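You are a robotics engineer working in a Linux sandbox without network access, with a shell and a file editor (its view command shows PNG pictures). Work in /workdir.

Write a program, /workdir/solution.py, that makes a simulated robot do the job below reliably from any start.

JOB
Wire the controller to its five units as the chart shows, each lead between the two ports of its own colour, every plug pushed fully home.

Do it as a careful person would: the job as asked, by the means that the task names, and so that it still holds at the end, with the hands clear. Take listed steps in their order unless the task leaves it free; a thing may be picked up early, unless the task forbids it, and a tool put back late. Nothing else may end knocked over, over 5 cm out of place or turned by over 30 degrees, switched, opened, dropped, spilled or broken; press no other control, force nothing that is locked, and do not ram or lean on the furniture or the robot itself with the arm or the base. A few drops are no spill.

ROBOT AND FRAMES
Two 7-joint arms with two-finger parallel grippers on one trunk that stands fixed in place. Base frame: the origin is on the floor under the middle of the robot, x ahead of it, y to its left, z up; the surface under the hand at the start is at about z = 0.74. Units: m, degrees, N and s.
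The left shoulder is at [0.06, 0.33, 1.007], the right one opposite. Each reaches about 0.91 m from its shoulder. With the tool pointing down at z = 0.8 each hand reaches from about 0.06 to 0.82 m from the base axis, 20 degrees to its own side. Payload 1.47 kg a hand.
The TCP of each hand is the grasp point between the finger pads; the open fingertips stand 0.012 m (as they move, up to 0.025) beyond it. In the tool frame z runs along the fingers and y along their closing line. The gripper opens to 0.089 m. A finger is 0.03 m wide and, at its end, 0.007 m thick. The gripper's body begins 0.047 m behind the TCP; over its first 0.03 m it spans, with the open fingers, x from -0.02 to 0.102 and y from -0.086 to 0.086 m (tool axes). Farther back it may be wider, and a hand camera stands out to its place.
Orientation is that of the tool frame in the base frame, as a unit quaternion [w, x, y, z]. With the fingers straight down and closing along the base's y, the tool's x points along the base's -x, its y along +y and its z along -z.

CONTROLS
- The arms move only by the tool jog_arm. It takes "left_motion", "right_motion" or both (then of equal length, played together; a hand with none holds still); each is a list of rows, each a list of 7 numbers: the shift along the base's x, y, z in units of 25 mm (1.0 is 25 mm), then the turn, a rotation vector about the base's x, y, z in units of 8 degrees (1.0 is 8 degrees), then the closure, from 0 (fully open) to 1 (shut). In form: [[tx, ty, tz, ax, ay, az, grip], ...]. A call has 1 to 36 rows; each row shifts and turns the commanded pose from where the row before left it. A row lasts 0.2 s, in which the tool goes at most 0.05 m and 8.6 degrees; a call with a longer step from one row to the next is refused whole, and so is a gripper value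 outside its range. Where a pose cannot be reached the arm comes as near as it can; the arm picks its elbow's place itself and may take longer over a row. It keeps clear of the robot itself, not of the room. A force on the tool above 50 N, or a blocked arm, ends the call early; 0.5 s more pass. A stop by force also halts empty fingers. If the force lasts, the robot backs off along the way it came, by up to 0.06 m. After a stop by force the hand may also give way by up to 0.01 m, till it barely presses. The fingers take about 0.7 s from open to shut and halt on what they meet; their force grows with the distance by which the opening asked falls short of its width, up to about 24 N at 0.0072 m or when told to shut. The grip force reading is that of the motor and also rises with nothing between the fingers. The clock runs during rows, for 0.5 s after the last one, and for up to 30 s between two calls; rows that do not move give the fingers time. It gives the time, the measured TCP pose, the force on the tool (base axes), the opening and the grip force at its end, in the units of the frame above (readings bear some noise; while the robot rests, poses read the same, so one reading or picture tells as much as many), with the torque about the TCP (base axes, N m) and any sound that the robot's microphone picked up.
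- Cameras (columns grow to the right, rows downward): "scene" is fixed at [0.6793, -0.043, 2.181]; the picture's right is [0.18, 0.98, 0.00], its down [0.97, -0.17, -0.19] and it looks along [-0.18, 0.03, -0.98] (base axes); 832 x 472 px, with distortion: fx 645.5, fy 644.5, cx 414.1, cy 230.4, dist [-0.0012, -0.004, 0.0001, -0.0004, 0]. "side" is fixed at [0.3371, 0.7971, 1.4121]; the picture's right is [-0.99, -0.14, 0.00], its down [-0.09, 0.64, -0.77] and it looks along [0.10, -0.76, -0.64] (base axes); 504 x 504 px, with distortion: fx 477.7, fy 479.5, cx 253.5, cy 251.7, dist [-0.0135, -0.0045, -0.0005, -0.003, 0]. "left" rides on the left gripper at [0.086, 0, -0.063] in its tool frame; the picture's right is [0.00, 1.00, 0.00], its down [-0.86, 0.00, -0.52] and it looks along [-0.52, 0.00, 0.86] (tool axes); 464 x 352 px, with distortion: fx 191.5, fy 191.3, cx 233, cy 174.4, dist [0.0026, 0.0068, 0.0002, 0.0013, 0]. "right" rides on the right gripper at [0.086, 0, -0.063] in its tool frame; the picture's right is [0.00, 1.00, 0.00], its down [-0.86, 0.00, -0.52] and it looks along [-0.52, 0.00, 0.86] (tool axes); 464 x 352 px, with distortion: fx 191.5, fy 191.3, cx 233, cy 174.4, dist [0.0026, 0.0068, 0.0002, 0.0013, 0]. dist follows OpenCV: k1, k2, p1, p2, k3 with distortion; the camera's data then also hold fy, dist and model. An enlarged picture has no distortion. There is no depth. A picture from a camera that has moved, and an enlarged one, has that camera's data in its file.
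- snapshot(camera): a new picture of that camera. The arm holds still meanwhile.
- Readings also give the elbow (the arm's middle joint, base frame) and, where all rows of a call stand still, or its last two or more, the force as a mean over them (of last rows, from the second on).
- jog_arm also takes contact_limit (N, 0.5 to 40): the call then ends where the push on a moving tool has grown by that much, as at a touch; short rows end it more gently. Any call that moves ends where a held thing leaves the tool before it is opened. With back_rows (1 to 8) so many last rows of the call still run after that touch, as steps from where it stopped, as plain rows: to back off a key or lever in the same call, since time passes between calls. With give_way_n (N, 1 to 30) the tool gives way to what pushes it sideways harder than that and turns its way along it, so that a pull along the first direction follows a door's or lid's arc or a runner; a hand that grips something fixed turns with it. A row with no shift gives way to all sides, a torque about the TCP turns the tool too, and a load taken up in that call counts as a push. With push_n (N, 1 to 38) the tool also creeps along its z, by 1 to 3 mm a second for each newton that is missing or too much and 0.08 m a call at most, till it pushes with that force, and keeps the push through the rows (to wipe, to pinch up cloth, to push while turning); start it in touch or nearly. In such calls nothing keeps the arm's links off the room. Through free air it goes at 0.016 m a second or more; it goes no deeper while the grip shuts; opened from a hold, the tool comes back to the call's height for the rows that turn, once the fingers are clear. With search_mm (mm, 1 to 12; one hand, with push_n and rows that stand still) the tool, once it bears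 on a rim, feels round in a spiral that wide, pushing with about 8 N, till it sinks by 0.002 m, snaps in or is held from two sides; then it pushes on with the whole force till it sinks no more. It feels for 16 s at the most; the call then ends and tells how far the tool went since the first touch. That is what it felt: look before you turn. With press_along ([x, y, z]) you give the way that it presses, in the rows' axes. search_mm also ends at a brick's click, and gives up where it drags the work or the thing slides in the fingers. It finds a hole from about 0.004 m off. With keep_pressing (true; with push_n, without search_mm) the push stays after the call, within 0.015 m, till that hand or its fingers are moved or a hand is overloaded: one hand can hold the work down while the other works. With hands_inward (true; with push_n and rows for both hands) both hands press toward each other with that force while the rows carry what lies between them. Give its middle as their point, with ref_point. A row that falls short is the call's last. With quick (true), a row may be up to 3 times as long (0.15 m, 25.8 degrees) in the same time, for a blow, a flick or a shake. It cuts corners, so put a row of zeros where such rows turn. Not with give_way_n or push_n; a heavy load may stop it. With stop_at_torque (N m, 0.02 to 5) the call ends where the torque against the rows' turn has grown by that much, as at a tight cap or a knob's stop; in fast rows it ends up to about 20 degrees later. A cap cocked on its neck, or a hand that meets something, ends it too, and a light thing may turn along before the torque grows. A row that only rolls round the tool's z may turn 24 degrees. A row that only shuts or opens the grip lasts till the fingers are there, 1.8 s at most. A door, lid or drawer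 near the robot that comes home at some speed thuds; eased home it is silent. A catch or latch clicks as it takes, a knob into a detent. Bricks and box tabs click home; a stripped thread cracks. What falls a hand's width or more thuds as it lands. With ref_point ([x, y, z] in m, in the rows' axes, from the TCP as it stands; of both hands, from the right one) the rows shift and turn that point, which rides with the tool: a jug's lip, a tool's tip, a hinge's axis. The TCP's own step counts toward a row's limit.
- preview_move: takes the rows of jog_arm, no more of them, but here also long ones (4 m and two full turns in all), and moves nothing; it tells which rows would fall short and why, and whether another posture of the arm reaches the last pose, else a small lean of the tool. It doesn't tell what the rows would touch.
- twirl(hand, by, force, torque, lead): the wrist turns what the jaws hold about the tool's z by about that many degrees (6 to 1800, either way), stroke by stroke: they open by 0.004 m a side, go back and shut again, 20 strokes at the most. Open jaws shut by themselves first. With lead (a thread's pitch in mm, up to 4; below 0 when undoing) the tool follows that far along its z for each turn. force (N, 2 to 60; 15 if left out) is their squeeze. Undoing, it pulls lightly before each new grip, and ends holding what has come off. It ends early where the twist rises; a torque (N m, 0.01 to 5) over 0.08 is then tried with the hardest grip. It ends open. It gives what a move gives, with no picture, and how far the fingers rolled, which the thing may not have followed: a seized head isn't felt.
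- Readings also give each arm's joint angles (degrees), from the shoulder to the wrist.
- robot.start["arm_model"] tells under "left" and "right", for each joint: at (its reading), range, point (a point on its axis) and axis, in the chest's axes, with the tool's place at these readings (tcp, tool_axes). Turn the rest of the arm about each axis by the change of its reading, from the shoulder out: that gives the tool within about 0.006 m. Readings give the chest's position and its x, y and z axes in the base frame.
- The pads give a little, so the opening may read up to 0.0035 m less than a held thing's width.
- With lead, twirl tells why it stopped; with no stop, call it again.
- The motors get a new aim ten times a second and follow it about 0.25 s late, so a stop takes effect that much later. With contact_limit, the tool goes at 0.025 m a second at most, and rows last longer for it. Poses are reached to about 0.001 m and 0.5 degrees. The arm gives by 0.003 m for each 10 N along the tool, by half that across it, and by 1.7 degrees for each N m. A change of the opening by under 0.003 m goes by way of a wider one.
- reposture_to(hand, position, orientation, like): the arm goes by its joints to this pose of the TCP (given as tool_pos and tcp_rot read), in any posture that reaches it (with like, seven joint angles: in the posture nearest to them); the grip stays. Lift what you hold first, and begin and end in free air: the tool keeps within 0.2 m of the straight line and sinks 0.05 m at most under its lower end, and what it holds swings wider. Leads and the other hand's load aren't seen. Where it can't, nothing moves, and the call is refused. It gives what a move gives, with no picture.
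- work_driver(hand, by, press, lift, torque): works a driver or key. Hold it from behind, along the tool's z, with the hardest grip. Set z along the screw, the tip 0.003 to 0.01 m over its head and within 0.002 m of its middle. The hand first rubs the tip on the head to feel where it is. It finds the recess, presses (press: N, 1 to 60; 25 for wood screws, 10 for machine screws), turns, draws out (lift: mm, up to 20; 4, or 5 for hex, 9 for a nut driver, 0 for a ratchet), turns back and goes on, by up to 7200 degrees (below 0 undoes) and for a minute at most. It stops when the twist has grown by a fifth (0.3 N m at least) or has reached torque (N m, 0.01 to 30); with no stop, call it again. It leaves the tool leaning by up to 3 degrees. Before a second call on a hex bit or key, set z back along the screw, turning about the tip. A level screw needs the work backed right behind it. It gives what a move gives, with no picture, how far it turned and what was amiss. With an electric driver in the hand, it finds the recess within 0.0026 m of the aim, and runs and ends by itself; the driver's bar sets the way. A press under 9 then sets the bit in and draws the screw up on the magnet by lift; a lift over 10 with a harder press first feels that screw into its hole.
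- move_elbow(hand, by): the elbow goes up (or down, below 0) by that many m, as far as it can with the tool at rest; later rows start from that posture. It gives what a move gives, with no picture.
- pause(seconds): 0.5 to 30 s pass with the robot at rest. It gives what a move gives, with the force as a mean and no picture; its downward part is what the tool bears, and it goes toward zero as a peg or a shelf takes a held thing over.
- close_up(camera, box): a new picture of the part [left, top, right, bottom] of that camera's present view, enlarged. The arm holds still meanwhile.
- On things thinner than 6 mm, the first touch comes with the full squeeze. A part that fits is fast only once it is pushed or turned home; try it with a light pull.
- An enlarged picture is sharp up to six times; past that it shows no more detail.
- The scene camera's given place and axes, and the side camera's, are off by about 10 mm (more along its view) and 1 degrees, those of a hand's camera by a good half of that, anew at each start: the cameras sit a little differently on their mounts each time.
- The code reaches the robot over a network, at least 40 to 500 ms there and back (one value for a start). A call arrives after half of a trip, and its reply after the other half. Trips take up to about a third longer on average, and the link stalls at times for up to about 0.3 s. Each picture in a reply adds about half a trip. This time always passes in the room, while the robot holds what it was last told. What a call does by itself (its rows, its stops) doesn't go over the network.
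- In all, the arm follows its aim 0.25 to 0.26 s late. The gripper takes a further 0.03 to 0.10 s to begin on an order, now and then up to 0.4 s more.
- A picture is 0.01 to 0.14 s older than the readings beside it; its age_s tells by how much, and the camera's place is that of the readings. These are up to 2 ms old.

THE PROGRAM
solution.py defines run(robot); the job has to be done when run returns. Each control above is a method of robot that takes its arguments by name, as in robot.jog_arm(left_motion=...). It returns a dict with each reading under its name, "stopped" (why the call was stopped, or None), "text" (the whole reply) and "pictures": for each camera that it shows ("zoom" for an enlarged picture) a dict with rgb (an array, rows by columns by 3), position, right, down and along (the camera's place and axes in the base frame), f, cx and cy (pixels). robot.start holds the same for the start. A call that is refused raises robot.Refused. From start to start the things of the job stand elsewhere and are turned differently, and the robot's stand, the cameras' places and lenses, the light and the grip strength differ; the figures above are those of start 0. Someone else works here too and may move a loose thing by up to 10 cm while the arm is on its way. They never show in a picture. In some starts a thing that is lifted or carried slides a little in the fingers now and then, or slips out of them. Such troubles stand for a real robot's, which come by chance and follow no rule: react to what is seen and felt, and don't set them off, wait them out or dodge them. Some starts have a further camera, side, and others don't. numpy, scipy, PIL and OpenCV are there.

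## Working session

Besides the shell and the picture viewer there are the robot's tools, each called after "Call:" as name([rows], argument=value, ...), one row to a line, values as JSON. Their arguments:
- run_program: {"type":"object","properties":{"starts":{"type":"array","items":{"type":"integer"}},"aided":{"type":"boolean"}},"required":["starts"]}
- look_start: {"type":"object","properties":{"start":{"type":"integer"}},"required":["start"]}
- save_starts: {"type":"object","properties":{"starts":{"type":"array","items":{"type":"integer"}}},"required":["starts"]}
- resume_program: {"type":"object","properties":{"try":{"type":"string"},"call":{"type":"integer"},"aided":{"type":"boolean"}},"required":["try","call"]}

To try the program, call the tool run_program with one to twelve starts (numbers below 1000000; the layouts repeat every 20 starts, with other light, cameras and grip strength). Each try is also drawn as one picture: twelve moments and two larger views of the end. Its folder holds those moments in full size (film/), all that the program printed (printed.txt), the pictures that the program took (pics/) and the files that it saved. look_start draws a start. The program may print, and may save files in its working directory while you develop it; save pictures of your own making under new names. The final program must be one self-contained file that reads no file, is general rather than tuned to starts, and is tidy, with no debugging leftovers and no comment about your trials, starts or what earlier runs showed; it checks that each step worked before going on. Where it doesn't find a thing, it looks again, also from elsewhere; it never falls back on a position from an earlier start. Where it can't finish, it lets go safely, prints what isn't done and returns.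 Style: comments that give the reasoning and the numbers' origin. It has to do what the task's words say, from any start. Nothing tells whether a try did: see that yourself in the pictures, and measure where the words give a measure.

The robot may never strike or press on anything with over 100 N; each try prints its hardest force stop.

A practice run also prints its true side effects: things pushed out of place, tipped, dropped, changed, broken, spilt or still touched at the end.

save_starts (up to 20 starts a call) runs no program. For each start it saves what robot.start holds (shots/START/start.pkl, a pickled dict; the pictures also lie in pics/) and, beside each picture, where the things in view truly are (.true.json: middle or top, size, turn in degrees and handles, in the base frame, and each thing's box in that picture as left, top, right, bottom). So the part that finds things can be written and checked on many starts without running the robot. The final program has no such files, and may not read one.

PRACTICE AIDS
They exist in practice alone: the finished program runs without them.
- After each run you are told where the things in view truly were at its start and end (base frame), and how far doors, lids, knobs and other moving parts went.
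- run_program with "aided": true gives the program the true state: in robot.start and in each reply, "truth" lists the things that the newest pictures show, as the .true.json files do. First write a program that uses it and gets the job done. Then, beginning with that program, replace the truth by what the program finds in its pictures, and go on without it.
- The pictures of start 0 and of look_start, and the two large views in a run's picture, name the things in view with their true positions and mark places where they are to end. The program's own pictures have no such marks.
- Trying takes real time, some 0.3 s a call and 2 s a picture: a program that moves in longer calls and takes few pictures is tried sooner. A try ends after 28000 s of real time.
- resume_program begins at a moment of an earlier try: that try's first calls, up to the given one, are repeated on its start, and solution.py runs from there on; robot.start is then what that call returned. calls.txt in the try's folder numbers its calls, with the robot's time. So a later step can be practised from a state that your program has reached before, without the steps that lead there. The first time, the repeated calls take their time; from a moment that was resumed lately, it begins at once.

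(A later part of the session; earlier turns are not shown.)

Call:
run_program(starts=[21,23,24,25,26,27,28,29,30,31,32,33], aided=true)

```text
start 21: the program ran to its end; ended at 2457 s after 1348 calls; force stops 0; side effects: rig blue lead is still touched; picture: runs/014_start21/film.png
truly, at the start (base frame, m): red lead middle [0.36, 0.145, 0.743]; red plug middle [0.493, 0.23, 0.748], turned -74.0 degrees; red plug middle [0.49, 0.128, 0.748], turned -70.0 degrees; blue lead middle [0.385, -0.039, 0.744]; blue plug middle [0.508, 0.015, 0.746], turned -97.0 degrees; blue plug middle [0.517, -0.096, 0.746], turned -88.0 degrees; yellow lead middle [0.315, 0.404, 0.742]; yellow plug middle [0.453, 0.409, 0.747], turned -110.0 degrees; yellow plug middle [0.417, 0.311, 0.747], turned -110.0 degrees; green lead middle [0.356, -0.134, 0.744]; green plug middle [0.494, -0.143, 0.746], turned -115.0 degrees; green plug middle [0.446, -0.236, 0.746], turned -118.0 degrees; grey lead middle [0.404, 0.035, 0.743]; grey plug middle [0.534, 0.058, 0.746], turned -103.0 degrees; grey plug middle [0.521, -0.043, 0.746], turned -103.0 degrees
truly, at the end (base frame, m): red lead middle [0.498, 0.009, 0.754]; red plug middle [0.529, 0.167, 0.749], turned -47.0 degrees; red plug middle [0.541, 0.075, 0.748], turned -10.0 degrees; blue lead middle [0.223, -0.237, 0.715]; blue plug middle [0.345, -0.198, 0.747], turned -92.0 degrees; blue plug middle [0.344, -0.293, 0.747], turned -98.0 degrees; yellow lead middle [0.315, 0.404, 0.742]; yellow plug middle [0.453, 0.409, 0.747], turned -110.0 degrees; yellow plug middle [0.417, 0.311, 0.747], turned -110.0 degrees; green lead middle [0.39, -0.407, 0.743]; green plug middle [0.515, -0.374, 0.746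], turned -97.0 degrees; green plug middle [0.515, -0.481, 0.746], turned -109.0 degrees; grey lead middle [0.494, -0.198, 0.759]; grey plug middle [0.596, -0.056, 0.782], turned -90.0 degrees; grey plug middle [0.596, -0.344, 0.782], turned -90.0 degrees
13 Not done: the leads in red, blue, yellow, green.

start 23: the program ran to its end; ended at 4146 s after 1563 calls; force stops 0; side effects: none; picture: runs/014_start23/film.png
truly, at the start (base frame, m): red lead middle [0.33, 0.107, 0.744]; red plug middle [0.476, 0.131, 0.748], turned -100.0 degrees; red plug middle [0.453, 0.03, 0.748], turned -103.0 degrees; blue lead middle [0.272, -0.17, 0.744]; blue plug middle [0.391, -0.1, 0.746], turned -83.0 degrees; blue plug middle [0.406, -0.204, 0.746], turned -82.0 degrees; yellow lead middle [0.3, 0.212, 0.743]; yellow plug middle [0.397, 0.318, 0.747], turned -63.0 degrees; yellow plug middle [0.431, 0.224, 0.747], turned -61.0 degrees; green lead middle [0.379, -0.308, 0.743]; green plug middle [0.493, -0.233, 0.746], turned -79.0 degrees; green plug middle [0.514, -0.335, 0.746], turned -79.0 degrees; grey lead middle [0.331, -0.126, 0.743]; grey plug middle [0.436, -0.039, 0.746], turned -73.0 degrees; grey plug middle [0.467, -0.139, 0.746], turned -73.0 degrees; wiring chart middle [0.821, -0.07, 0.873], turned -90.0 degrees
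truly, at the end (base frame, m): red lead middle [0.355, 0.165, 0.744]; red plug middle [0.479, 0.13, 0.748], turned -130.0 degrees; red plug middle [0.446, 0.034, 0.748], turned -130.0 degrees; blue lead middle [0.272, -0.17, 0.744]; blue plug middle [0.391, -0.1, 0.746], turned -83.0 degrees; blue plug middle [0.406, -0.204, 0.746], turned -82.0 degrees; yellow lead middle [0.36, 0.298, 0.744]; yellow plug middle [0.468, 0.393, 0.747], turned -76.0 degrees; yellow plug middle [0.489, 0.292, 0.747], turned -59.0 degrees; green lead middle [0.379, -0.308, 0.743]; green plug middle [0.493, -0.233, 0.746], turned -79.0 degrees; green plug middle [0.514, -0.335, 0.746], turned -79.0 degrees; grey lead middle [0.331, -0.126, 0.743]; grey plug middle [0.436, -0.039, 0.746], turned -73.0 degrees; grey plug middle [0.467, -0.139, 0.746], turned -73.0 degrees
1 Not done: the leads in red, blue, yellow, green, grey.

start 24: the program ran to its end; ended at 48 s after 32 calls; force stops 0; side effects: none; picture: runs/014_start24/film.png
truly, at the start (base frame, m): red lead middle [0.456, 0.282, 0.744]; red plug middle [0.602, 0.266, 0.748], turned -115.0 degrees; red plug middle [0.554, 0.175, 0.748], turned -117.0 degrees; blue lead middle [0.383, 0.018, 0.743]; blue plug middle [0.521, 0.006, 0.746], turned -114.0 degrees; blue plug middle [0.48, -0.075, 0.746], turned -111.0 degrees; yellow lead middle [0.469, 0.375, 0.743]; yellow plug middle [0.596, 0.437, 0.747], turned -83.0 degrees; yellow plug middle [0.596, 0.336, 0.747], turned -86.0 degrees; green lead middle [0.445, -0.375, 0.743]; green plug middle [0.54, -0.276, 0.746], turned -66.0 degrees; green plug middle [0.582, -0.371, 0.746], turned -66.0 degrees; grey lead middle [0.444, 0.014, 0.743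]; grey plug middle [0.568, 0.068, 0.746], turned -95.0 degrees; grey plug middle [0.571, -0.037, 0.746], turned -90.0 degrees
truly, at the end (base frame, m): red lead middle [0.456, 0.282, 0.744]; red plug middle [0.602, 0.266, 0.748], turned -115.0 degrees; red plug middle [0.554, 0.175, 0.748], turned -117.0 degrees; blue lead middle [0.383, 0.018, 0.743]; blue plug middle [0.521, 0.006, 0.746], turned -114.0 degrees; blue plug middle [0.48, -0.075, 0.746], turned -111.0 degrees; yellow lead middle [0.469, 0.375, 0.743]; yellow plug middle [0.596, 0.437, 0.747], turned -83.0 degrees; yellow plug middle [0.596, 0.336, 0.747], turned -86.0 degrees; green lead middle [0.445, -0.375, 0.743]; green plug middle [0.54, -0.276, 0.746], turned -66.0 degrees; green plug middle [0.582, -0.371, 0.746], turned -66.0 degrees; grey lead middle [0.444, 0.014, 0.743]; grey plug middle [0.568, 0.068, 0.746], turned -95.0 degrees; grey plug middle [0.571, -0.037, 0.746], turned -90.0 degrees
2 Not done: the leads in red, blue, yellow, green, grey.

start 25: the program ran to its end; ended at 1244 s after 623 calls; force stops 0; side effects: none; picture: runs/014_start25/film.png
truly, at the start (base frame, m): red lead middle [0.354, 0.094, 0.743]; red plug middle [0.494, 0.133, 0.748], turned -95.0 degrees; red plug middle [0.485, 0.03, 0.748], turned -96.0 degrees; blue lead middle [0.407, -0.179, 0.743]; blue plug middle [0.546, -0.169, 0.746], turned -108.0 degrees; blue plug middle [0.514, -0.268, 0.746], turned -108.0 degrees; yellow lead middle [0.439, 0.24, 0.743]; yellow plug middle [0.564, 0.297, 0.747], turned -88.0 degrees; yellow plug middle [0.568, 0.193, 0.747], turned -88.0 degrees; green lead middle [0.393, -0.434, 0.743]; green plug middle [0.522, -0.388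, 0.746], turned -93.0 degrees; green plug middle [0.516, -0.492, 0.746], turned -93.0 degrees; grey lead middle [0.429, -0.017, 0.743]; grey plug middle [0.528, 0.076, 0.746], turned -69.0 degrees; grey plug middle [0.565, -0.021, 0.746], turned -69.0 degrees
truly, at the end (base frame, m): red lead middle [0.482, 0.15, 0.759]; red plug middle [0.606, 0.265, 0.782], turned -90.0 degrees; red plug middle [0.606, 0.036, 0.782], turned -90.0 degrees; blue lead middle [0.475, 0.07, 0.761]; blue plug middle [0.598, 0.155, 0.782], turned -90.0 degrees; blue plug middle [0.598, -0.012, 0.782], turned -90.0 degrees; yellow lead middle [0.48, -0.166, 0.759]; yellow plug middle [0.598, -0.06, 0.782], turned -90.0 degrees; yellow plug middle [0.598, -0.275, 0.782], turned -90.0 degrees; green lead middle [0.486, -0.234, 0.759]; green plug middle [0.596, -0.108, 0.782], turned -90.0 degrees; green plug middle [0.596, -0.36, 0.782], turned -90.0 degrees; grey lead middle [0.493, -0.299, 0.764]; grey plug middle [0.596, -0.156, 0.782], turned -90.0 degrees; grey plug middle [0.596, -0.445, 0.782], turned -90.0 degrees
1 All five leads are plugged in.

start 26: the program ran to its end; ended at 1190 s after 562 calls; force stops 0; side effects: none; picture: runs/014_start26/film.png
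truly, at the start (base frame, m): red lead middle [0.388, 0.156, 0.743]; red plug middle [0.521, 0.209, 0.748], turned -90.0 degrees; red plug middle [0.528, 0.108, 0.748], turned -90.0 degrees; blue lead middle [0.332, -0.153, 0.743]; blue plug middle [0.469, -0.128, 0.746], turned -102.0 degrees; blue plug middle [0.448, -0.23, 0.746], turned -102.0 degrees; yellow lead middle [0.367, 0.298, 0.743]; yellow plug middle [0.503, 0.353, 0.747], turned -80.0 degrees; yellow plug middle [0.488, 0.252, 0.747], turned -88.0 degrees; green lead middle [0.311, -0.325, 0.742]; green plug middle [0.434, -0.266, 0.746], turned -87.0 degrees; green plug middle [0.44, -0.369, 0.746], turned -87.0 degrees; grey lead middle [0.39, -0.061, 0.743]; grey plug middle [0.477, 0.022, 0.746], turned -56.0 degrees; grey plug middle [0.536, -0.065, 0.746], turned -56.0 degrees
truly, at the end (base frame, m): red lead middle [0.482, 0.201, 0.759]; red plug middle [0.606, 0.315, 0.782], turned -90.0 degrees; red plug middle [0.606, 0.086, 0.782], turned -90.0 degrees; blue lead middle [0.475, 0.12, 0.761]; blue plug middle [0.598, 0.205, 0.782], turned -90.0 degrees; blue plug middle [0.598, 0.038, 0.782], turned -90.0 degrees; yellow lead middle [0.48, -0.118, 0.76]; yellow plug middle [0.598, -0.01, 0.782], turned -90.0 degrees; yellow plug middle [0.598, -0.225, 0.782], turned -90.0 degrees; green lead middle [0.486, -0.184, 0.759]; green plug middle [0.596, -0.058, 0.782], turned -90.0 degrees; green plug middle [0.596, -0.31, 0.782], turned -90.0 degrees; grey lead middle [0.495, -0.241, 0.763]; grey plug middle [0.596, -0.106, 0.782], turned -90.0 degrees; grey plug middle [0.596, -0.395, 0.782], turned -90.0 degrees
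1 All five leads are plugged in.

start 27: the program ran to its end; ended at 1232 s after 688 calls; force stops 0; side effects: none; picture: runs/014_start27/film.png
truly, at the start (base frame, m): red lead middle [0.304, 0.179, 0.743]; red plug middle [0.45, 0.184, 0.748], turned -109.0 degrees; red plug middle [0.416, 0.086, 0.748], turned -109.0 degrees; blue lead middle [0.31, -0.19, 0.743]; blue plug middle [0.445, -0.152, 0.746], turned -97.0 degrees; blue plug middle [0.427, -0.272, 0.746], turned -100.0 degrees; yellow lead middle [0.309, 0.328, 0.743]; yellow plug middle [0.444, 0.358, 0.747], turned -100.0 degrees; yellow plug middle [0.426, 0.255, 0.747], turned -100.0 degrees; green lead middle [0.321, -0.31, 0.744]; green plug middle [0.414, -0.208, 0.746], turned -68.0 degrees; green plug middle [0.459, -0.313, 0.746], turned -70.0 degrees; grey lead middle [0.382, -0.029, 0.743]; grey plug middle [0.502, 0.036, 0.746], turned -84.0 degrees; grey plug middle [0.513, -0.068, 0.746], turned -84.0 degrees
truly, at the end (base frame, m): red lead middle [0.432, 0.2, 0.759]; red plug middle [0.556, 0.315, 0.782], turned -90.0 degrees; red plug middle [0.556, 0.086, 0.782], turned -90.0 degrees; blue lead middle [0.425, 0.122, 0.76]; blue plug middle [0.548, 0.205, 0.782], turned -90.0 degrees; blue plug middle [0.548, 0.038, 0.782], turned -90.0 degrees; yellow lead middle [0.43, -0.116, 0.759]; yellow plug middle [0.548, -0.01, 0.782], turned -90.0 degrees; yellow plug middle [0.548, -0.225, 0.782], turned -90.0 degrees; green lead middle [0.435, -0.184, 0.762]; green plug middle [0.546, -0.058, 0.782], turned -90.0 degrees; green plug middle [0.546, -0.31, 0.782], turned -90.0 degrees; grey lead middle [0.444, -0.25, 0.76]; grey plug middle [0.546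, -0.106, 0.782], turned -90.0 degrees; grey plug middle [0.546, -0.395, 0.782], turned -90.0 degrees
1 All five leads are plugged in.

start 28: the program ran to its end; ended at 1305 s after 634 calls; force stops 0; side effects: none; picture: runs/014_start28/film.png
truly, at the start (base frame, m): red lead middle [0.454, 0.189, 0.743]; red plug middle [0.595, 0.228, 0.748], turned -96.0 degrees; red plug middle [0.585, 0.124, 0.748], turned -96.0 degrees; blue lead middle [0.415, -0.128, 0.743]; blue plug middle [0.544, -0.075, 0.746], turned -90.0 degrees; blue plug middle [0.544, -0.179, 0.746], turned -90.0 degrees; yellow lead middle [0.491, 0.357, 0.743]; yellow plug middle [0.619, 0.408, 0.747], turned -90.0 degrees; yellow plug middle [0.618, 0.304, 0.747], turned -90.0 degrees; green lead middle [0.345, -0.173, 0.743]; green plug middle [0.469, -0.114, 0.746], turned -85.0 degrees; green plug middle [0.472, -0.217, 0.746], turned -88.0 degrees; grey lead middle [0.43, 0.058, 0.743]; grey plug middle [0.567, 0.067, 0.746], turned -108.0 degrees; grey plug middle [0.534, -0.032, 0.746], turned -108.0 degrees
truly, at the end (base frame, m): red lead middle [0.532, 0.25, 0.759]; red plug middle [0.656, 0.365, 0.782], turned -90.0 degrees; red plug middle [0.656, 0.136, 0.782], turned -90.0 degrees; blue lead middle [0.525, 0.172, 0.76]; blue plug middle [0.648, 0.255, 0.782], turned -90.0 degrees; blue plug middle [0.648, 0.088, 0.782], turned -90.0 degrees; yellow lead middle [0.53, -0.067, 0.76]; yellow plug middle [0.648, 0.04, 0.782], turned -90.0 degrees; yellow plug middle [0.648, -0.175, 0.782], turned -90.0 degrees; green lead middle [0.536, -0.134, 0.76]; green plug middle [0.646, -0.008, 0.782], turned -90.0 degrees; green plug middle [0.646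, -0.26, 0.782], turned -90.0 degrees; grey lead middle [0.543, -0.2, 0.763]; grey plug middle [0.646, -0.056, 0.782], turned -90.0 degrees; grey plug middle [0.646, -0.345, 0.782], turned -90.0 degrees
2 All five leads are plugged in.

start 29: the program ran to its end; ended at 3054 s after 1423 calls; force stops 0; side effects: none; picture: runs/014_start29/film.png
truly, at the start (base frame, m): red lead middle [0.34, 0.149, 0.743]; red plug middle [0.483, 0.178, 0.748], turned -100.0 degrees; red plug middle [0.466, 0.075, 0.748], turned -99.0 degrees; blue lead middle [0.325, -0.184, 0.743]; blue plug middle [0.459, -0.146, 0.746], turned -96.0 degrees; blue plug middle [0.448, -0.25, 0.746], turned -96.0 degrees; yellow lead middle [0.37, 0.238, 0.744]; yellow plug middle [0.46, 0.343, 0.747], turned -62.0 degrees; yellow plug middle [0.508, 0.251, 0.747], turned -63.0 degrees; green lead middle [0.352, -0.342, 0.743]; green plug middle [0.482, -0.298, 0.746], turned -94.0 degrees; green plug middle [0.475, -0.402, 0.746], turned -94.0 degrees; grey lead middle [0.316, 0.002, 0.743]; grey plug middle [0.452, 0.005, 0.746], turned -111.0 degrees; grey plug middle [0.415, -0.092, 0.746], turned -111.0 degrees
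truly, at the end (base frame, m): red lead middle [0.336, 0.198, 0.743]; red plug middle [0.461, 0.258, 0.748], turned -106.0 degrees; red plug middle [0.466, 0.076, 0.748], turned -115.0 degrees; blue lead middle [0.325, -0.184, 0.743]; blue plug middle [0.459, -0.146, 0.746], turned -96.0 degrees; blue plug middle [0.448, -0.25, 0.746], turned -96.0 degrees; yellow lead middle [0.36, 0.342, 0.744]; yellow plug middle [0.466, 0.444, 0.747], turned -72.0 degrees; yellow plug middle [0.484, 0.343, 0.747], turned -55.0 degrees; green lead middle [0.352, -0.342, 0.743]; green plug middle [0.482, -0.298, 0.746], turned -94.0 degrees; green plug middle [0.475, -0.402, 0.746], turned -94.0 degrees; grey lead middle [0.316, 0.002, 0.743]; grey plug middle [0.452, 0.005, 0.746], turned -111.0 degrees; grey plug middle [0.415, -0.092, 0.746], turned -111.0 degrees
1 Not done: the leads in red, blue, yellow, green, grey.

start 30: the program ran to its end; ended at 3046 s after 1368 calls; force stops 0; side effects: rig blue lead is still touched; picture: runs/014_start30/film.png
truly, at the start (base frame, m): red lead middle [0.396, 0.001, 0.743]; red plug middle [0.534, 0.052, 0.748], turned -91.0 degrees; red plug middle [0.53, -0.052, 0.748], turned -90.0 degrees; blue lead middle [0.295, -0.059, 0.742]; blue plug middle [0.435, -0.075, 0.747], turned -117.0 degrees; blue plug middle [0.381, -0.166, 0.746], turned -121.0 degrees; yellow lead middle [0.327, 0.259, 0.743]; yellow plug middle [0.458, 0.302, 0.747], turned -94.0 degrees; yellow plug middle [0.45, 0.198, 0.747], turned -94.0 degrees; green lead middle [0.396, -0.327, 0.743]; green plug middle [0.522, -0.275, 0.746], turned -90.0 degrees; green plug middle [0.522, -0.379, 0.746], turned -90.0 degrees;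 grey lead middle [0.405, 0.014, 0.743]; grey plug middle [0.503, 0.091, 0.746], turned -79.0 degrees; grey plug middle [0.553, -0.005, 0.746], turned -82.0 degrees
truly, at the end (base frame, m): red lead middle [0.392, 0.012, 0.743]; red plug middle [0.526, 0.064, 0.748], turned -90.0 degrees; red plug middle [0.53, -0.052, 0.748], turned -94.0 degrees; blue lead middle [0.23, -0.143, 0.718]; blue plug middle [0.354, -0.114, 0.747], turned -97.0 degrees; blue plug middle [0.346, -0.213, 0.747], turned -105.0 degrees; yellow lead middle [0.327, 0.259, 0.743]; yellow plug middle [0.458, 0.302, 0.747], turned -94.0 degrees; yellow plug middle [0.45, 0.198, 0.747], turned -94.0 degrees; green lead middle [0.486, -0.234, 0.76]; green plug middle [0.596, -0.108, 0.782], turned -90.0 degrees; green plug middle [0.596, -0.36, 0.782], turned -90.0 degrees; grey lead middle [0.493, -0.299, 0.763]; grey plug middle [0.596, -0.156, 0.782], turned -90.0 degrees; grey plug middle [0.596, -0.445, 0.782], turned -90.0 degrees
1 Not done: the leads in red, blue, yellow.

start 31: the program ran to its end; ended at 1161 s after 620 calls; force stops 0; side effects: none; picture: runs/014_start31/film.png
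truly, at the start (base frame, m): red lead middle [0.331, -0.021, 0.743]; red plug middle [0.467, 0.033, 0.748], turned -89.0 degrees; red plug middle [0.468, -0.071, 0.748], turned -89.0 degrees; blue lead middle [0.327, -0.235, 0.744]; blue plug middle [0.452, -0.173, 0.746], turned -85.0 degrees; blue plug middle [0.459, -0.277, 0.746], turned -85.0 degrees; yellow lead middle [0.442, 0.359, 0.743]; yellow plug middle [0.579, 0.343, 0.747], turned -119.0 degrees; yellow plug middle [0.529, 0.252, 0.747], turned -119.0 degrees; green lead middle [0.359, -0.37, 0.743]; green plug middle [0.492, -0.337, 0.746], turned -99.0 degrees; green plug middle [0.477, -0.44, 0.746], turned -99.0 degrees; grey lead middle [0.388, -0.184, 0.743]; grey plug middle [0.51, -0.122, 0.746], turned -85.0 degrees; grey plug middle [0.518, -0.226, 0.746], turned -85.0 degrees
truly, at the end (base frame, m): red lead middle [0.482, 0.15, 0.759]; red plug middle [0.606, 0.265, 0.782], turned -90.0 degrees; red plug middle [0.606, 0.036, 0.782], turned -90.0 degrees; blue lead middle [0.475, 0.073, 0.76]; blue plug middle [0.598, 0.155, 0.782], turned -90.0 degrees; blue plug middle [0.598, -0.012, 0.782], turned -90.0 degrees; yellow lead middle [0.48, -0.167, 0.759]; yellow plug middle [0.598, -0.06, 0.782], turned -90.0 degrees; yellow plug middle [0.598, -0.275, 0.782], turned -90.0 degrees; green lead middle [0.486, -0.234, 0.761]; green plug middle [0.596, -0.108, 0.782], turned -90.0 degrees; green plug middle [0.596, -0.36, 0.782], turned -90.0 degrees; grey lead middle [0.493, -0.3, 0.763]; grey plug middle [0.596, -0.156, 0.782], turned -90.0 degrees; grey plug middle [0.596, -0.445, 0.782], turned -90.0 degrees
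1 All five leads are plugged in.

start 32: the program ran to its end; ended at 1090 s after 632 calls; force stops 0; side effects: none; picture: runs/014_start32/film.png
truly, at the start (base frame, m): red lead middle [0.338, 0.057, 0.743]; red plug middle [0.476, 0.105, 0.748], turned -91.0 degrees; red plug middle [0.473, 0.001, 0.748], turned -91.0 degrees; blue lead middle [0.353, -0.3, 0.743]; blue plug middle [0.477, -0.238, 0.746], turned -85.0 degrees; blue plug middle [0.485, -0.341, 0.746], turned -85.0 degrees; yellow lead middle [0.397, 0.303, 0.743]; yellow plug middle [0.533, 0.329, 0.747], turned -101.0 degrees; yellow plug middle [0.513, 0.227, 0.747], turned -101.0 degrees; green lead middle [0.255, -0.429, 0.742]; green plug middle [0.386, -0.392, 0.746], turned -96.0 degrees; green plug middle [0.374, -0.495, 0.746], turned -96.0 degrees; grey lead middle [0.346, -0.168, 0.743]; grey plug middle [0.457, -0.089, 0.746], turned -77.0 degrees; grey plug middle [0.481, -0.19, 0.746], turned -77.0 degrees
truly, at the end (base frame, m): red lead middle [0.432, 0.1, 0.759]; red plug middle [0.556, 0.215, 0.782], turned -90.0 degrees; red plug middle [0.556, -0.014, 0.782], turned -90.0 degrees; blue lead middle [0.425, 0.022, 0.76]; blue plug middle [0.548, 0.105, 0.782], turned -90.0 degrees; blue plug middle [0.548, -0.062, 0.782], turned -90.0 degrees; yellow lead middle [0.43, -0.216, 0.761]; yellow plug middle [0.548, -0.11, 0.782], turned -90.0 degrees; yellow plug middle [0.548, -0.325, 0.782], turned -90.0 degrees; green lead middle [0.436, -0.285, 0.759]; green plug middle [0.546, -0.158, 0.782], turned -90.0 degrees; green plug middle [0.546, -0.41, 0.782], turned -90.0 degrees; grey lead middle [0.443, -0.35, 0.763]; grey plug middle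 [0.546, -0.206, 0.782], turned -90.0 degrees; grey plug middle [0.546, -0.495, 0.782], turned -90.0 degrees
3 All five leads are plugged in.

start 33: the program ran to its end; ended at 1510 s after 772 calls; force stops 0; side effects: none; picture: runs/014_start33/film.png
truly, at the start (base frame, m): red lead middle [0.381, 0.244, 0.744]; red plug middle [0.531, 0.222, 0.748], turned -115.0 degrees; red plug middle [0.471, 0.136, 0.748], turned -119.0 degrees; blue lead middle [0.388, -0.1, 0.743]; blue plug middle [0.526, -0.126, 0.747], turned -118.0 degrees; blue plug middle [0.468, -0.212, 0.746], turned -123.0 degrees; yellow lead middle [0.383, 0.3, 0.744]; yellow plug middle [0.482, 0.396, 0.747], turned -68.0 degrees; yellow plug middle [0.521, 0.298, 0.747], turned -69.0 degrees; green lead middle [0.409, -0.459, 0.743]; green plug middle [0.5, -0.357, 0.746], turned -64.0 degrees; green plug middle [0.545, -0.451, 0.746], turned -64.0 degrees; grey lead middle [0.408, -0.068, 0.744]; grey plug middle [0.476, 0.053, 0.746], turned -51.0 degrees; grey plug middle [0.536, -0.03, 0.746], turned -53.0 degrees
truly, at the end (base frame, m): red lead middle [0.547, 0.147, 0.768]; red plug middle [0.606, 0.315, 0.782], turned 90.0 degrees; red plug middle [0.606, 0.086, 0.782], turned 90.0 degrees; blue lead middle [0.538, 0.048, 0.773]; blue plug middle [0.598, 0.038, 0.782], turned -85.0 degrees; blue plug middle [0.598, 0.204, 0.782], turned 93.0 degrees; yellow lead middle [0.507, -0.096, 0.762]; yellow plug middle [0.598, -0.01, 0.782], turned -90.0 degrees; yellow plug middle [0.597, -0.224, 0.782], turned -92.0 degrees; green lead middle [0.486, -0.185, 0.762]; green plug middle [0.596, -0.058, 0.782], turned -90.0 degrees; green plug middle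 [0.596, -0.31, 0.782], turned -90.0 degrees; grey lead middle [0.541, -0.204, 0.779]; grey plug middle [0.596, -0.105, 0.782], turned -91.0 degrees; grey plug middle [0.596, -0.394, 0.782], turned -92.0 degrees
4 All five leads are plugged in.
```

```bash
cd /workdir; wc -l src/*.py; ls runs | tail -20
```

```text
   79 src/p0_head.py
   56 src/p1_view.py
  164 src/p2_hand.py
  239 src/p3_ports.py
  311 src/p4_leads.py
  192 src/p5_plan.py
  347 src/p6_job.py
 1388 total
011_start18
011_start19
011_start2
012_start0
012_start18
012_start19
012_start2
013_start2
014_start21
014_start23
014_start24
014_start25
014_start26
014_start27
014_start28
014_start29
014_start30
014_start31
014_start32
014_start33
```

```bash
cd /workdir; cat src/p0_head.py src/p1_view.py src/p2_hand.py
```

```text
import contextlib
import functools
import heapq
import itertools
import math
from dataclasses import dataclass, field

import cv2
import numpy as np
from scipy import ndimage
from scipy.optimize import least_squares
from scipy.spatial import cKDTree
from scipy.spatial.transform import Rotation

# Lengths are in metres, angles in degrees, forces in newtons, all in the base frame.
# A heading is an angle about the vertical; 0 points away from the robot.

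TABLE = 0.740                    # height of the bench, as the task gives it
UP = np.array([0.0, 0.0, 1.0])

# Every port is a hole in the middle of a coloured field on an upright face. These sizes
# were triangulated with the hand cameras.
PORT_Z = TABLE + 0.042
FIELD_W, FIELD_H = 0.034, 0.0256
PORT_PITCH = 0.048               # between neighbouring ports of the controller


@dataclass(frozen=True)
class Kind:
    """What tells the parts of one colour from the others."""
    width: float                 # of the plug's body
    height: float
    tip: float                   # length of the metal part that enters the port
    chroma: tuple                # (log R/G, log B/G) of plug and cable, less the bench's
    contrast: tuple              # log RGB of the port's field, less the white round it


KINDS = {
    'red': Kind(0.016, 0.016, 0.030, (1.00, 0.05), (-0.21, -1.38, -1.60)),
    'blue': Kind(0.013, 0.013, 0.014, (-0.53, 0.73), (-1.35, -0.87, -0.28)),
    'yellow': Kind(0.016, 0.014, 0.013, (0.15, -1.04), (-0.02, -0.23, -1.75)),
    'green': Kind(0.013, 0.013, 0.0095, (-0.80, -0.36), (-1.28, -0.53, -1.12)),
    'grey': Kind(0.017, 0.012, 0.009, (-0.09, 0.19), (-0.42, -0.40, -0.38)),
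}
BODY = 0.036                     # length of every plug's body
BOOT = 0.010                     # the black cone between body and cable


class Trouble(Exception):
    """A step that did not work and that the step itself cannot mend."""


def ahead(heading):
    """Level unit vector along a heading."""
    return np.array([math.cos(math.radians(heading)), math.sin(math.radians(heading)), 0.0])


def leftward(heading):
    return ahead(heading + 90)


def heading_of(vector):
    return math.degrees(math.atan2(vector[1], vector[0]))


def wrap(angle):
    return (angle + 180) % 360 - 180


def at_height(point, z):
    return np.array([point[0], point[1], z])


def tool_axes(heading=0.0, pitch=0.0, roll=0.0):
    """Fingers down and closing across the heading; a positive pitch swings them forward."""
    turn = Rotation.from_euler('ZYX', [heading, -pitch, roll], degrees=True)
    return turn.as_matrix() @ np.diag([-1.0, 1.0, -1.0])


# ---------------------------------------------------------------------------- pictures

def camera_pose(picture):
    axes = np.array([picture['right'], picture['down'], picture['along']], float).T
    return np.array(picture['position'], float), axes


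class View:
    """A picture from a hand camera, with the true place of that camera."""

    def __init__(self, picture, side, mount_error):
        self.side = side
        self.f = picture['f']
        self.centre = np.array([picture['cx'], picture['cy']], float)
        # In logarithms the light's strength and tint become offsets that subtract out.
        self.log = np.log(picture['rgb'].astype(np.float32) + 4)
        self.size = np.array(self.log.shape[1::-1])
        self.given = camera_pose(picture)
        self.correct(mount_error)

    def correct(self, mount_error):
        """Applies the shift and the turn (camera axes) by which the camera sits off its mount."""
        position, axes = self.given
        self.position = position + axes @ mount_error[:3]
        self.axes = axes @ Rotation.from_rotvec(mount_error[3:]).as_matrix()

    def project(self, points):
        local = (np.asarray(points) - self.position) @ self.axes
        return local[..., :2] / np.maximum(local[..., 2:], 1e-3) * self.f + self.centre

    def meet(self, pixels, z):
        """Where the rays through these pixels reach a height."""
        slope = (np.asarray(pixels, float) - self.centre) / self.f
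        rays = np.concatenate([slope, np.ones_like(slope[..., :1])], -1) @ self.axes.T
        return self.position + rays * (z - self.position[2]) / np.minimum(rays[..., 2:], -1e-3)

    def shows(self, points, margin=2):
        pixels = self.project(points)
        return np.all((pixels >= margin) & (pixels <= self.size - 1 - margin), -1)

    def lattice(self):
        """Pixels spread evenly over the picture."""
        return np.array(list(itertools.product(*[np.linspace(2, n - 3, 40) for n in self.size])))

    def sample(self, image, points):
        return sample(image, self.project(points))


def sample(image, pixels):
    """Values of an image at (column, row) pairs; nan outside it."""
    where = [pixels[..., 1], pixels[..., 0]]
    if image.ndim == 2:
        return ndimage.map_coordinates(image, where, order=1, cval=np.nan)
    return np.stack([sample(image[..., k], pixels) for k in range(image.shape[2])], -1)


# ---------------------------------------------------------------------------- the hands

OPENING = 0.089                  # of the gripper, at closure 0
ROW_SHIFT, ROW_TURN = 0.025, 8.0  # the units of a row
FAST, GENTLE, CREEP = 0.04, 0.018, 0.004   # metres per row of 0.2 s
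# Joint angles with the elbow up and out. The arm model shows that from here the first joint
# can follow the hand across the middle, which it cannot with the second joint below zero.
POSTURE = [-70, 32, 90, 90, -22, 112, -155]


class Hand:
    """One arm with its gripper and its camera. Both hands share one dict of readings."""

    def __init__(self, robot, side, readings):
        self.robot, self.side, self.readings = robot, side, readings
        self.sign = 1 if side == 'left' else -1
        self.closure = 0.0
        self.latched = False     # a plug snaps as it goes home and pops as it comes out
        self.mount_error = np.zeros(6)
        self.lens = robot.start['pictures'][side]
        position, axes = camera_pose(self.lens)
        self.mount = self.axes.T @ (position - self.position), self.axes.T @ axes
        self.shoulder = np.array([0.06, self.sign * 0.33, 1.007])
        self.home = np.array([0.38, self.sign * 0.48, 1.06]), tool_axes()

    def read(self, name):
        return np.array(self.readings[f'{self.side}_{name}'], float)

    @property
    def position(self):
        return self.read('tool_pos')

    @property
    def axes(self):
        return Rotation.from_quat(np.roll(self.read('tcp_rot'), -1)).as_matrix()

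    @property
    def width(self):
        return float(self.read('width'))

    @property
    def holds(self):
        """Shut on a plug, of which the thinnest is 12 mm; a cable reads 1.5 mm."""
        return self.closure == 1 and self.width > 0.009

    def call(self, control, **arguments):
        reply = getattr(self.robot, control)(**arguments)
        self.readings.update(reply)
        heard = str(reply.get('heard'))
        self.latched = 'snap' in heard or self.latched and 'pop' not in heard
        return reply

    def attempt(self, control, **arguments):
        """For a change of posture, which helps where it is possible and harms nothing if not."""
        try:
            self.call(control, hand=self.side, **arguments)
        except self.robot.Refused:
            pass

    def jog(self, rows, **options):
        return self.call('jog_arm', **{f'{self.side}_motion': rows}, **options)

    def rows_to(self, position, axes, step):
        """Equal rows from the measured pose to another one."""
        shift = position - self.position
        turn = Rotation.from_matrix(axes @ self.axes.T).as_rotvec(degrees=True)
        count = math.ceil(max(np.linalg.norm(shift) / step, np.linalg.norm(turn) / 7.5, 1))
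        row = [*(shift / ROW_SHIFT / count), *(turn / ROW_TURN / count), self.closure]
        return [[float(value) for value in row]] * count

    def rest(self, count=1):
        return [[0.0] * 6 + [float(self.closure)]] * count

    def miss(self, position, axes):
        """Distance and angle between the measured pose and another one."""
        turn = Rotation.from_matrix(axes @ self.axes.T).magnitude()
        return np.linalg.norm(position - self.position), math.degrees(turn)

    def move(self, position, axes=None, step=FAST, **options):
        """Goes straight to a pose and tells whether it got there."""
        axes = self.axes if axes is None else axes
        rows = self.rows_to(position, axes, step) + self.rest()
        while len(rows) > 36:    # the most that one call takes
            if self.jog(rows[:34], **options)['stopped']:
                return False
            left = self.rows_to(position, axes, step) + self.rest()
            if len(left) >= len(rows):
                return False
            rows = left
        stopped = self.jog(rows, **options)['stopped']
        distance, angle = self.miss(position, axes)
        # A fast move lands up to 8 mm off.
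        return not stopped and distance < 0.012 and angle < 3

    def travel(self, position, axes, step=FAST):
        """A move through free air. An elbow that has drifted low shortens the reach."""
        distance, angle = self.miss(position, axes)
        if distance < 0.012 and angle < 3:
            return
        for _ in range(2):
            if self.move(position, axes, step):
                return
            if self.readings['stopped']:
                raise Trouble(f'the {self.side} hand was stopped: {self.readings["stopped"]}')
            self.attempt('move_elbow', by=0.2)
        raise Trouble(f'the {self.side} hand cannot get to {position.round(2)}')

    def settle(self, position, axes):
        """Small moves land much closer than large ones, so a few take out what is left."""
        for _ in range(3):
            distance, angle = self.miss(position, axes)
            if distance < 0.0008 and angle < 0.6:
                break
            self.move(position, axes, CREEP)

    def park(self):
        """Up and out to its own side, clear of the work and of the other arm."""
        if self.position[2] < 0.84:
            self.move(at_height(self.position, 0.87))
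        self.closure = 0.0       # open, the fingers hide least of the view
        if self.miss(*self.home)[0] > 0.012:
            self.move(*self.home)
        if not 15 < self.read('joint angles')[1] < 60 or self.miss(*self.home)[0] > 0.012:
            orientation = np.roll(Rotation.from_matrix(self.home[1]).as_quat(), 1)
            self.attempt('reposture_to', position=self.home[0].tolist(),
                         orientation=orientation.tolist(), like=POSTURE)

    def reaches(self, point):
        """With the fingers down, the arm model gives 0.70 m from the shoulder at the most."""
        return np.linalg.norm((point - self.shoulder)[:2]) < 0.685 and self.sign * point[1] > -0.12

    def nearest_heading(self, point, heading):
        """The wrist's last joint ends 40 degrees inward of the line from the shoulder."""
        outward = heading_of(point - self.shoulder)
        turn = wrap(self.sign * (heading - outward) - 55) + 55
        return outward + self.sign * float(np.clip(turn, -33, 140))

    def open_to(self, width):
        self.closure = 1 - width / OPENING
        self.jog(self.rest(2))

    def face(self, target, distance, heading, elevation, pitch, roll=0.0):
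        """Takes the camera to a given distance from a target, which it sees from above."""
        axes = tool_axes(heading, pitch, roll)
        rise = math.radians(elevation)
        camera = target + distance * (UP * math.sin(rise) - ahead(heading) * math.cos(rise))
        return self.move(camera - axes @ self.mount[0], axes)

    def look(self, points, margin=6):
        """An enlarged picture of the part of the view that holds these points."""
        camera = self.position + self.axes @ self.mount[0]
        local = (np.reshape(points, (-1, 3)) - camera) @ (self.axes @ self.mount[1])
        pixels = local[:, :2] / np.maximum(local[:, 2:], 1e-3) * self.lens['f']
        pixels += [self.lens['cx'], self.lens['cy']]
        frame = np.array(self.lens['rgb'].shape[1::-1])
        low, high = pixels.min(0) - margin, pixels.max(0) + margin
        # The box keeps the picture's shape; beyond six times there is no more detail.
        size = frame * np.clip(((high - low) / frame).max(), 1 / 6, 1)
        corner = np.clip((low + high - size) / 2, 0, frame - size)
        box = [int(value) for value in (*corner, *(corner + size))]
        picture = self.robot.close_up(camera=self.side, box=box)['pictures']['zoom']
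        return View(picture, self.side, self.mount_error)
```

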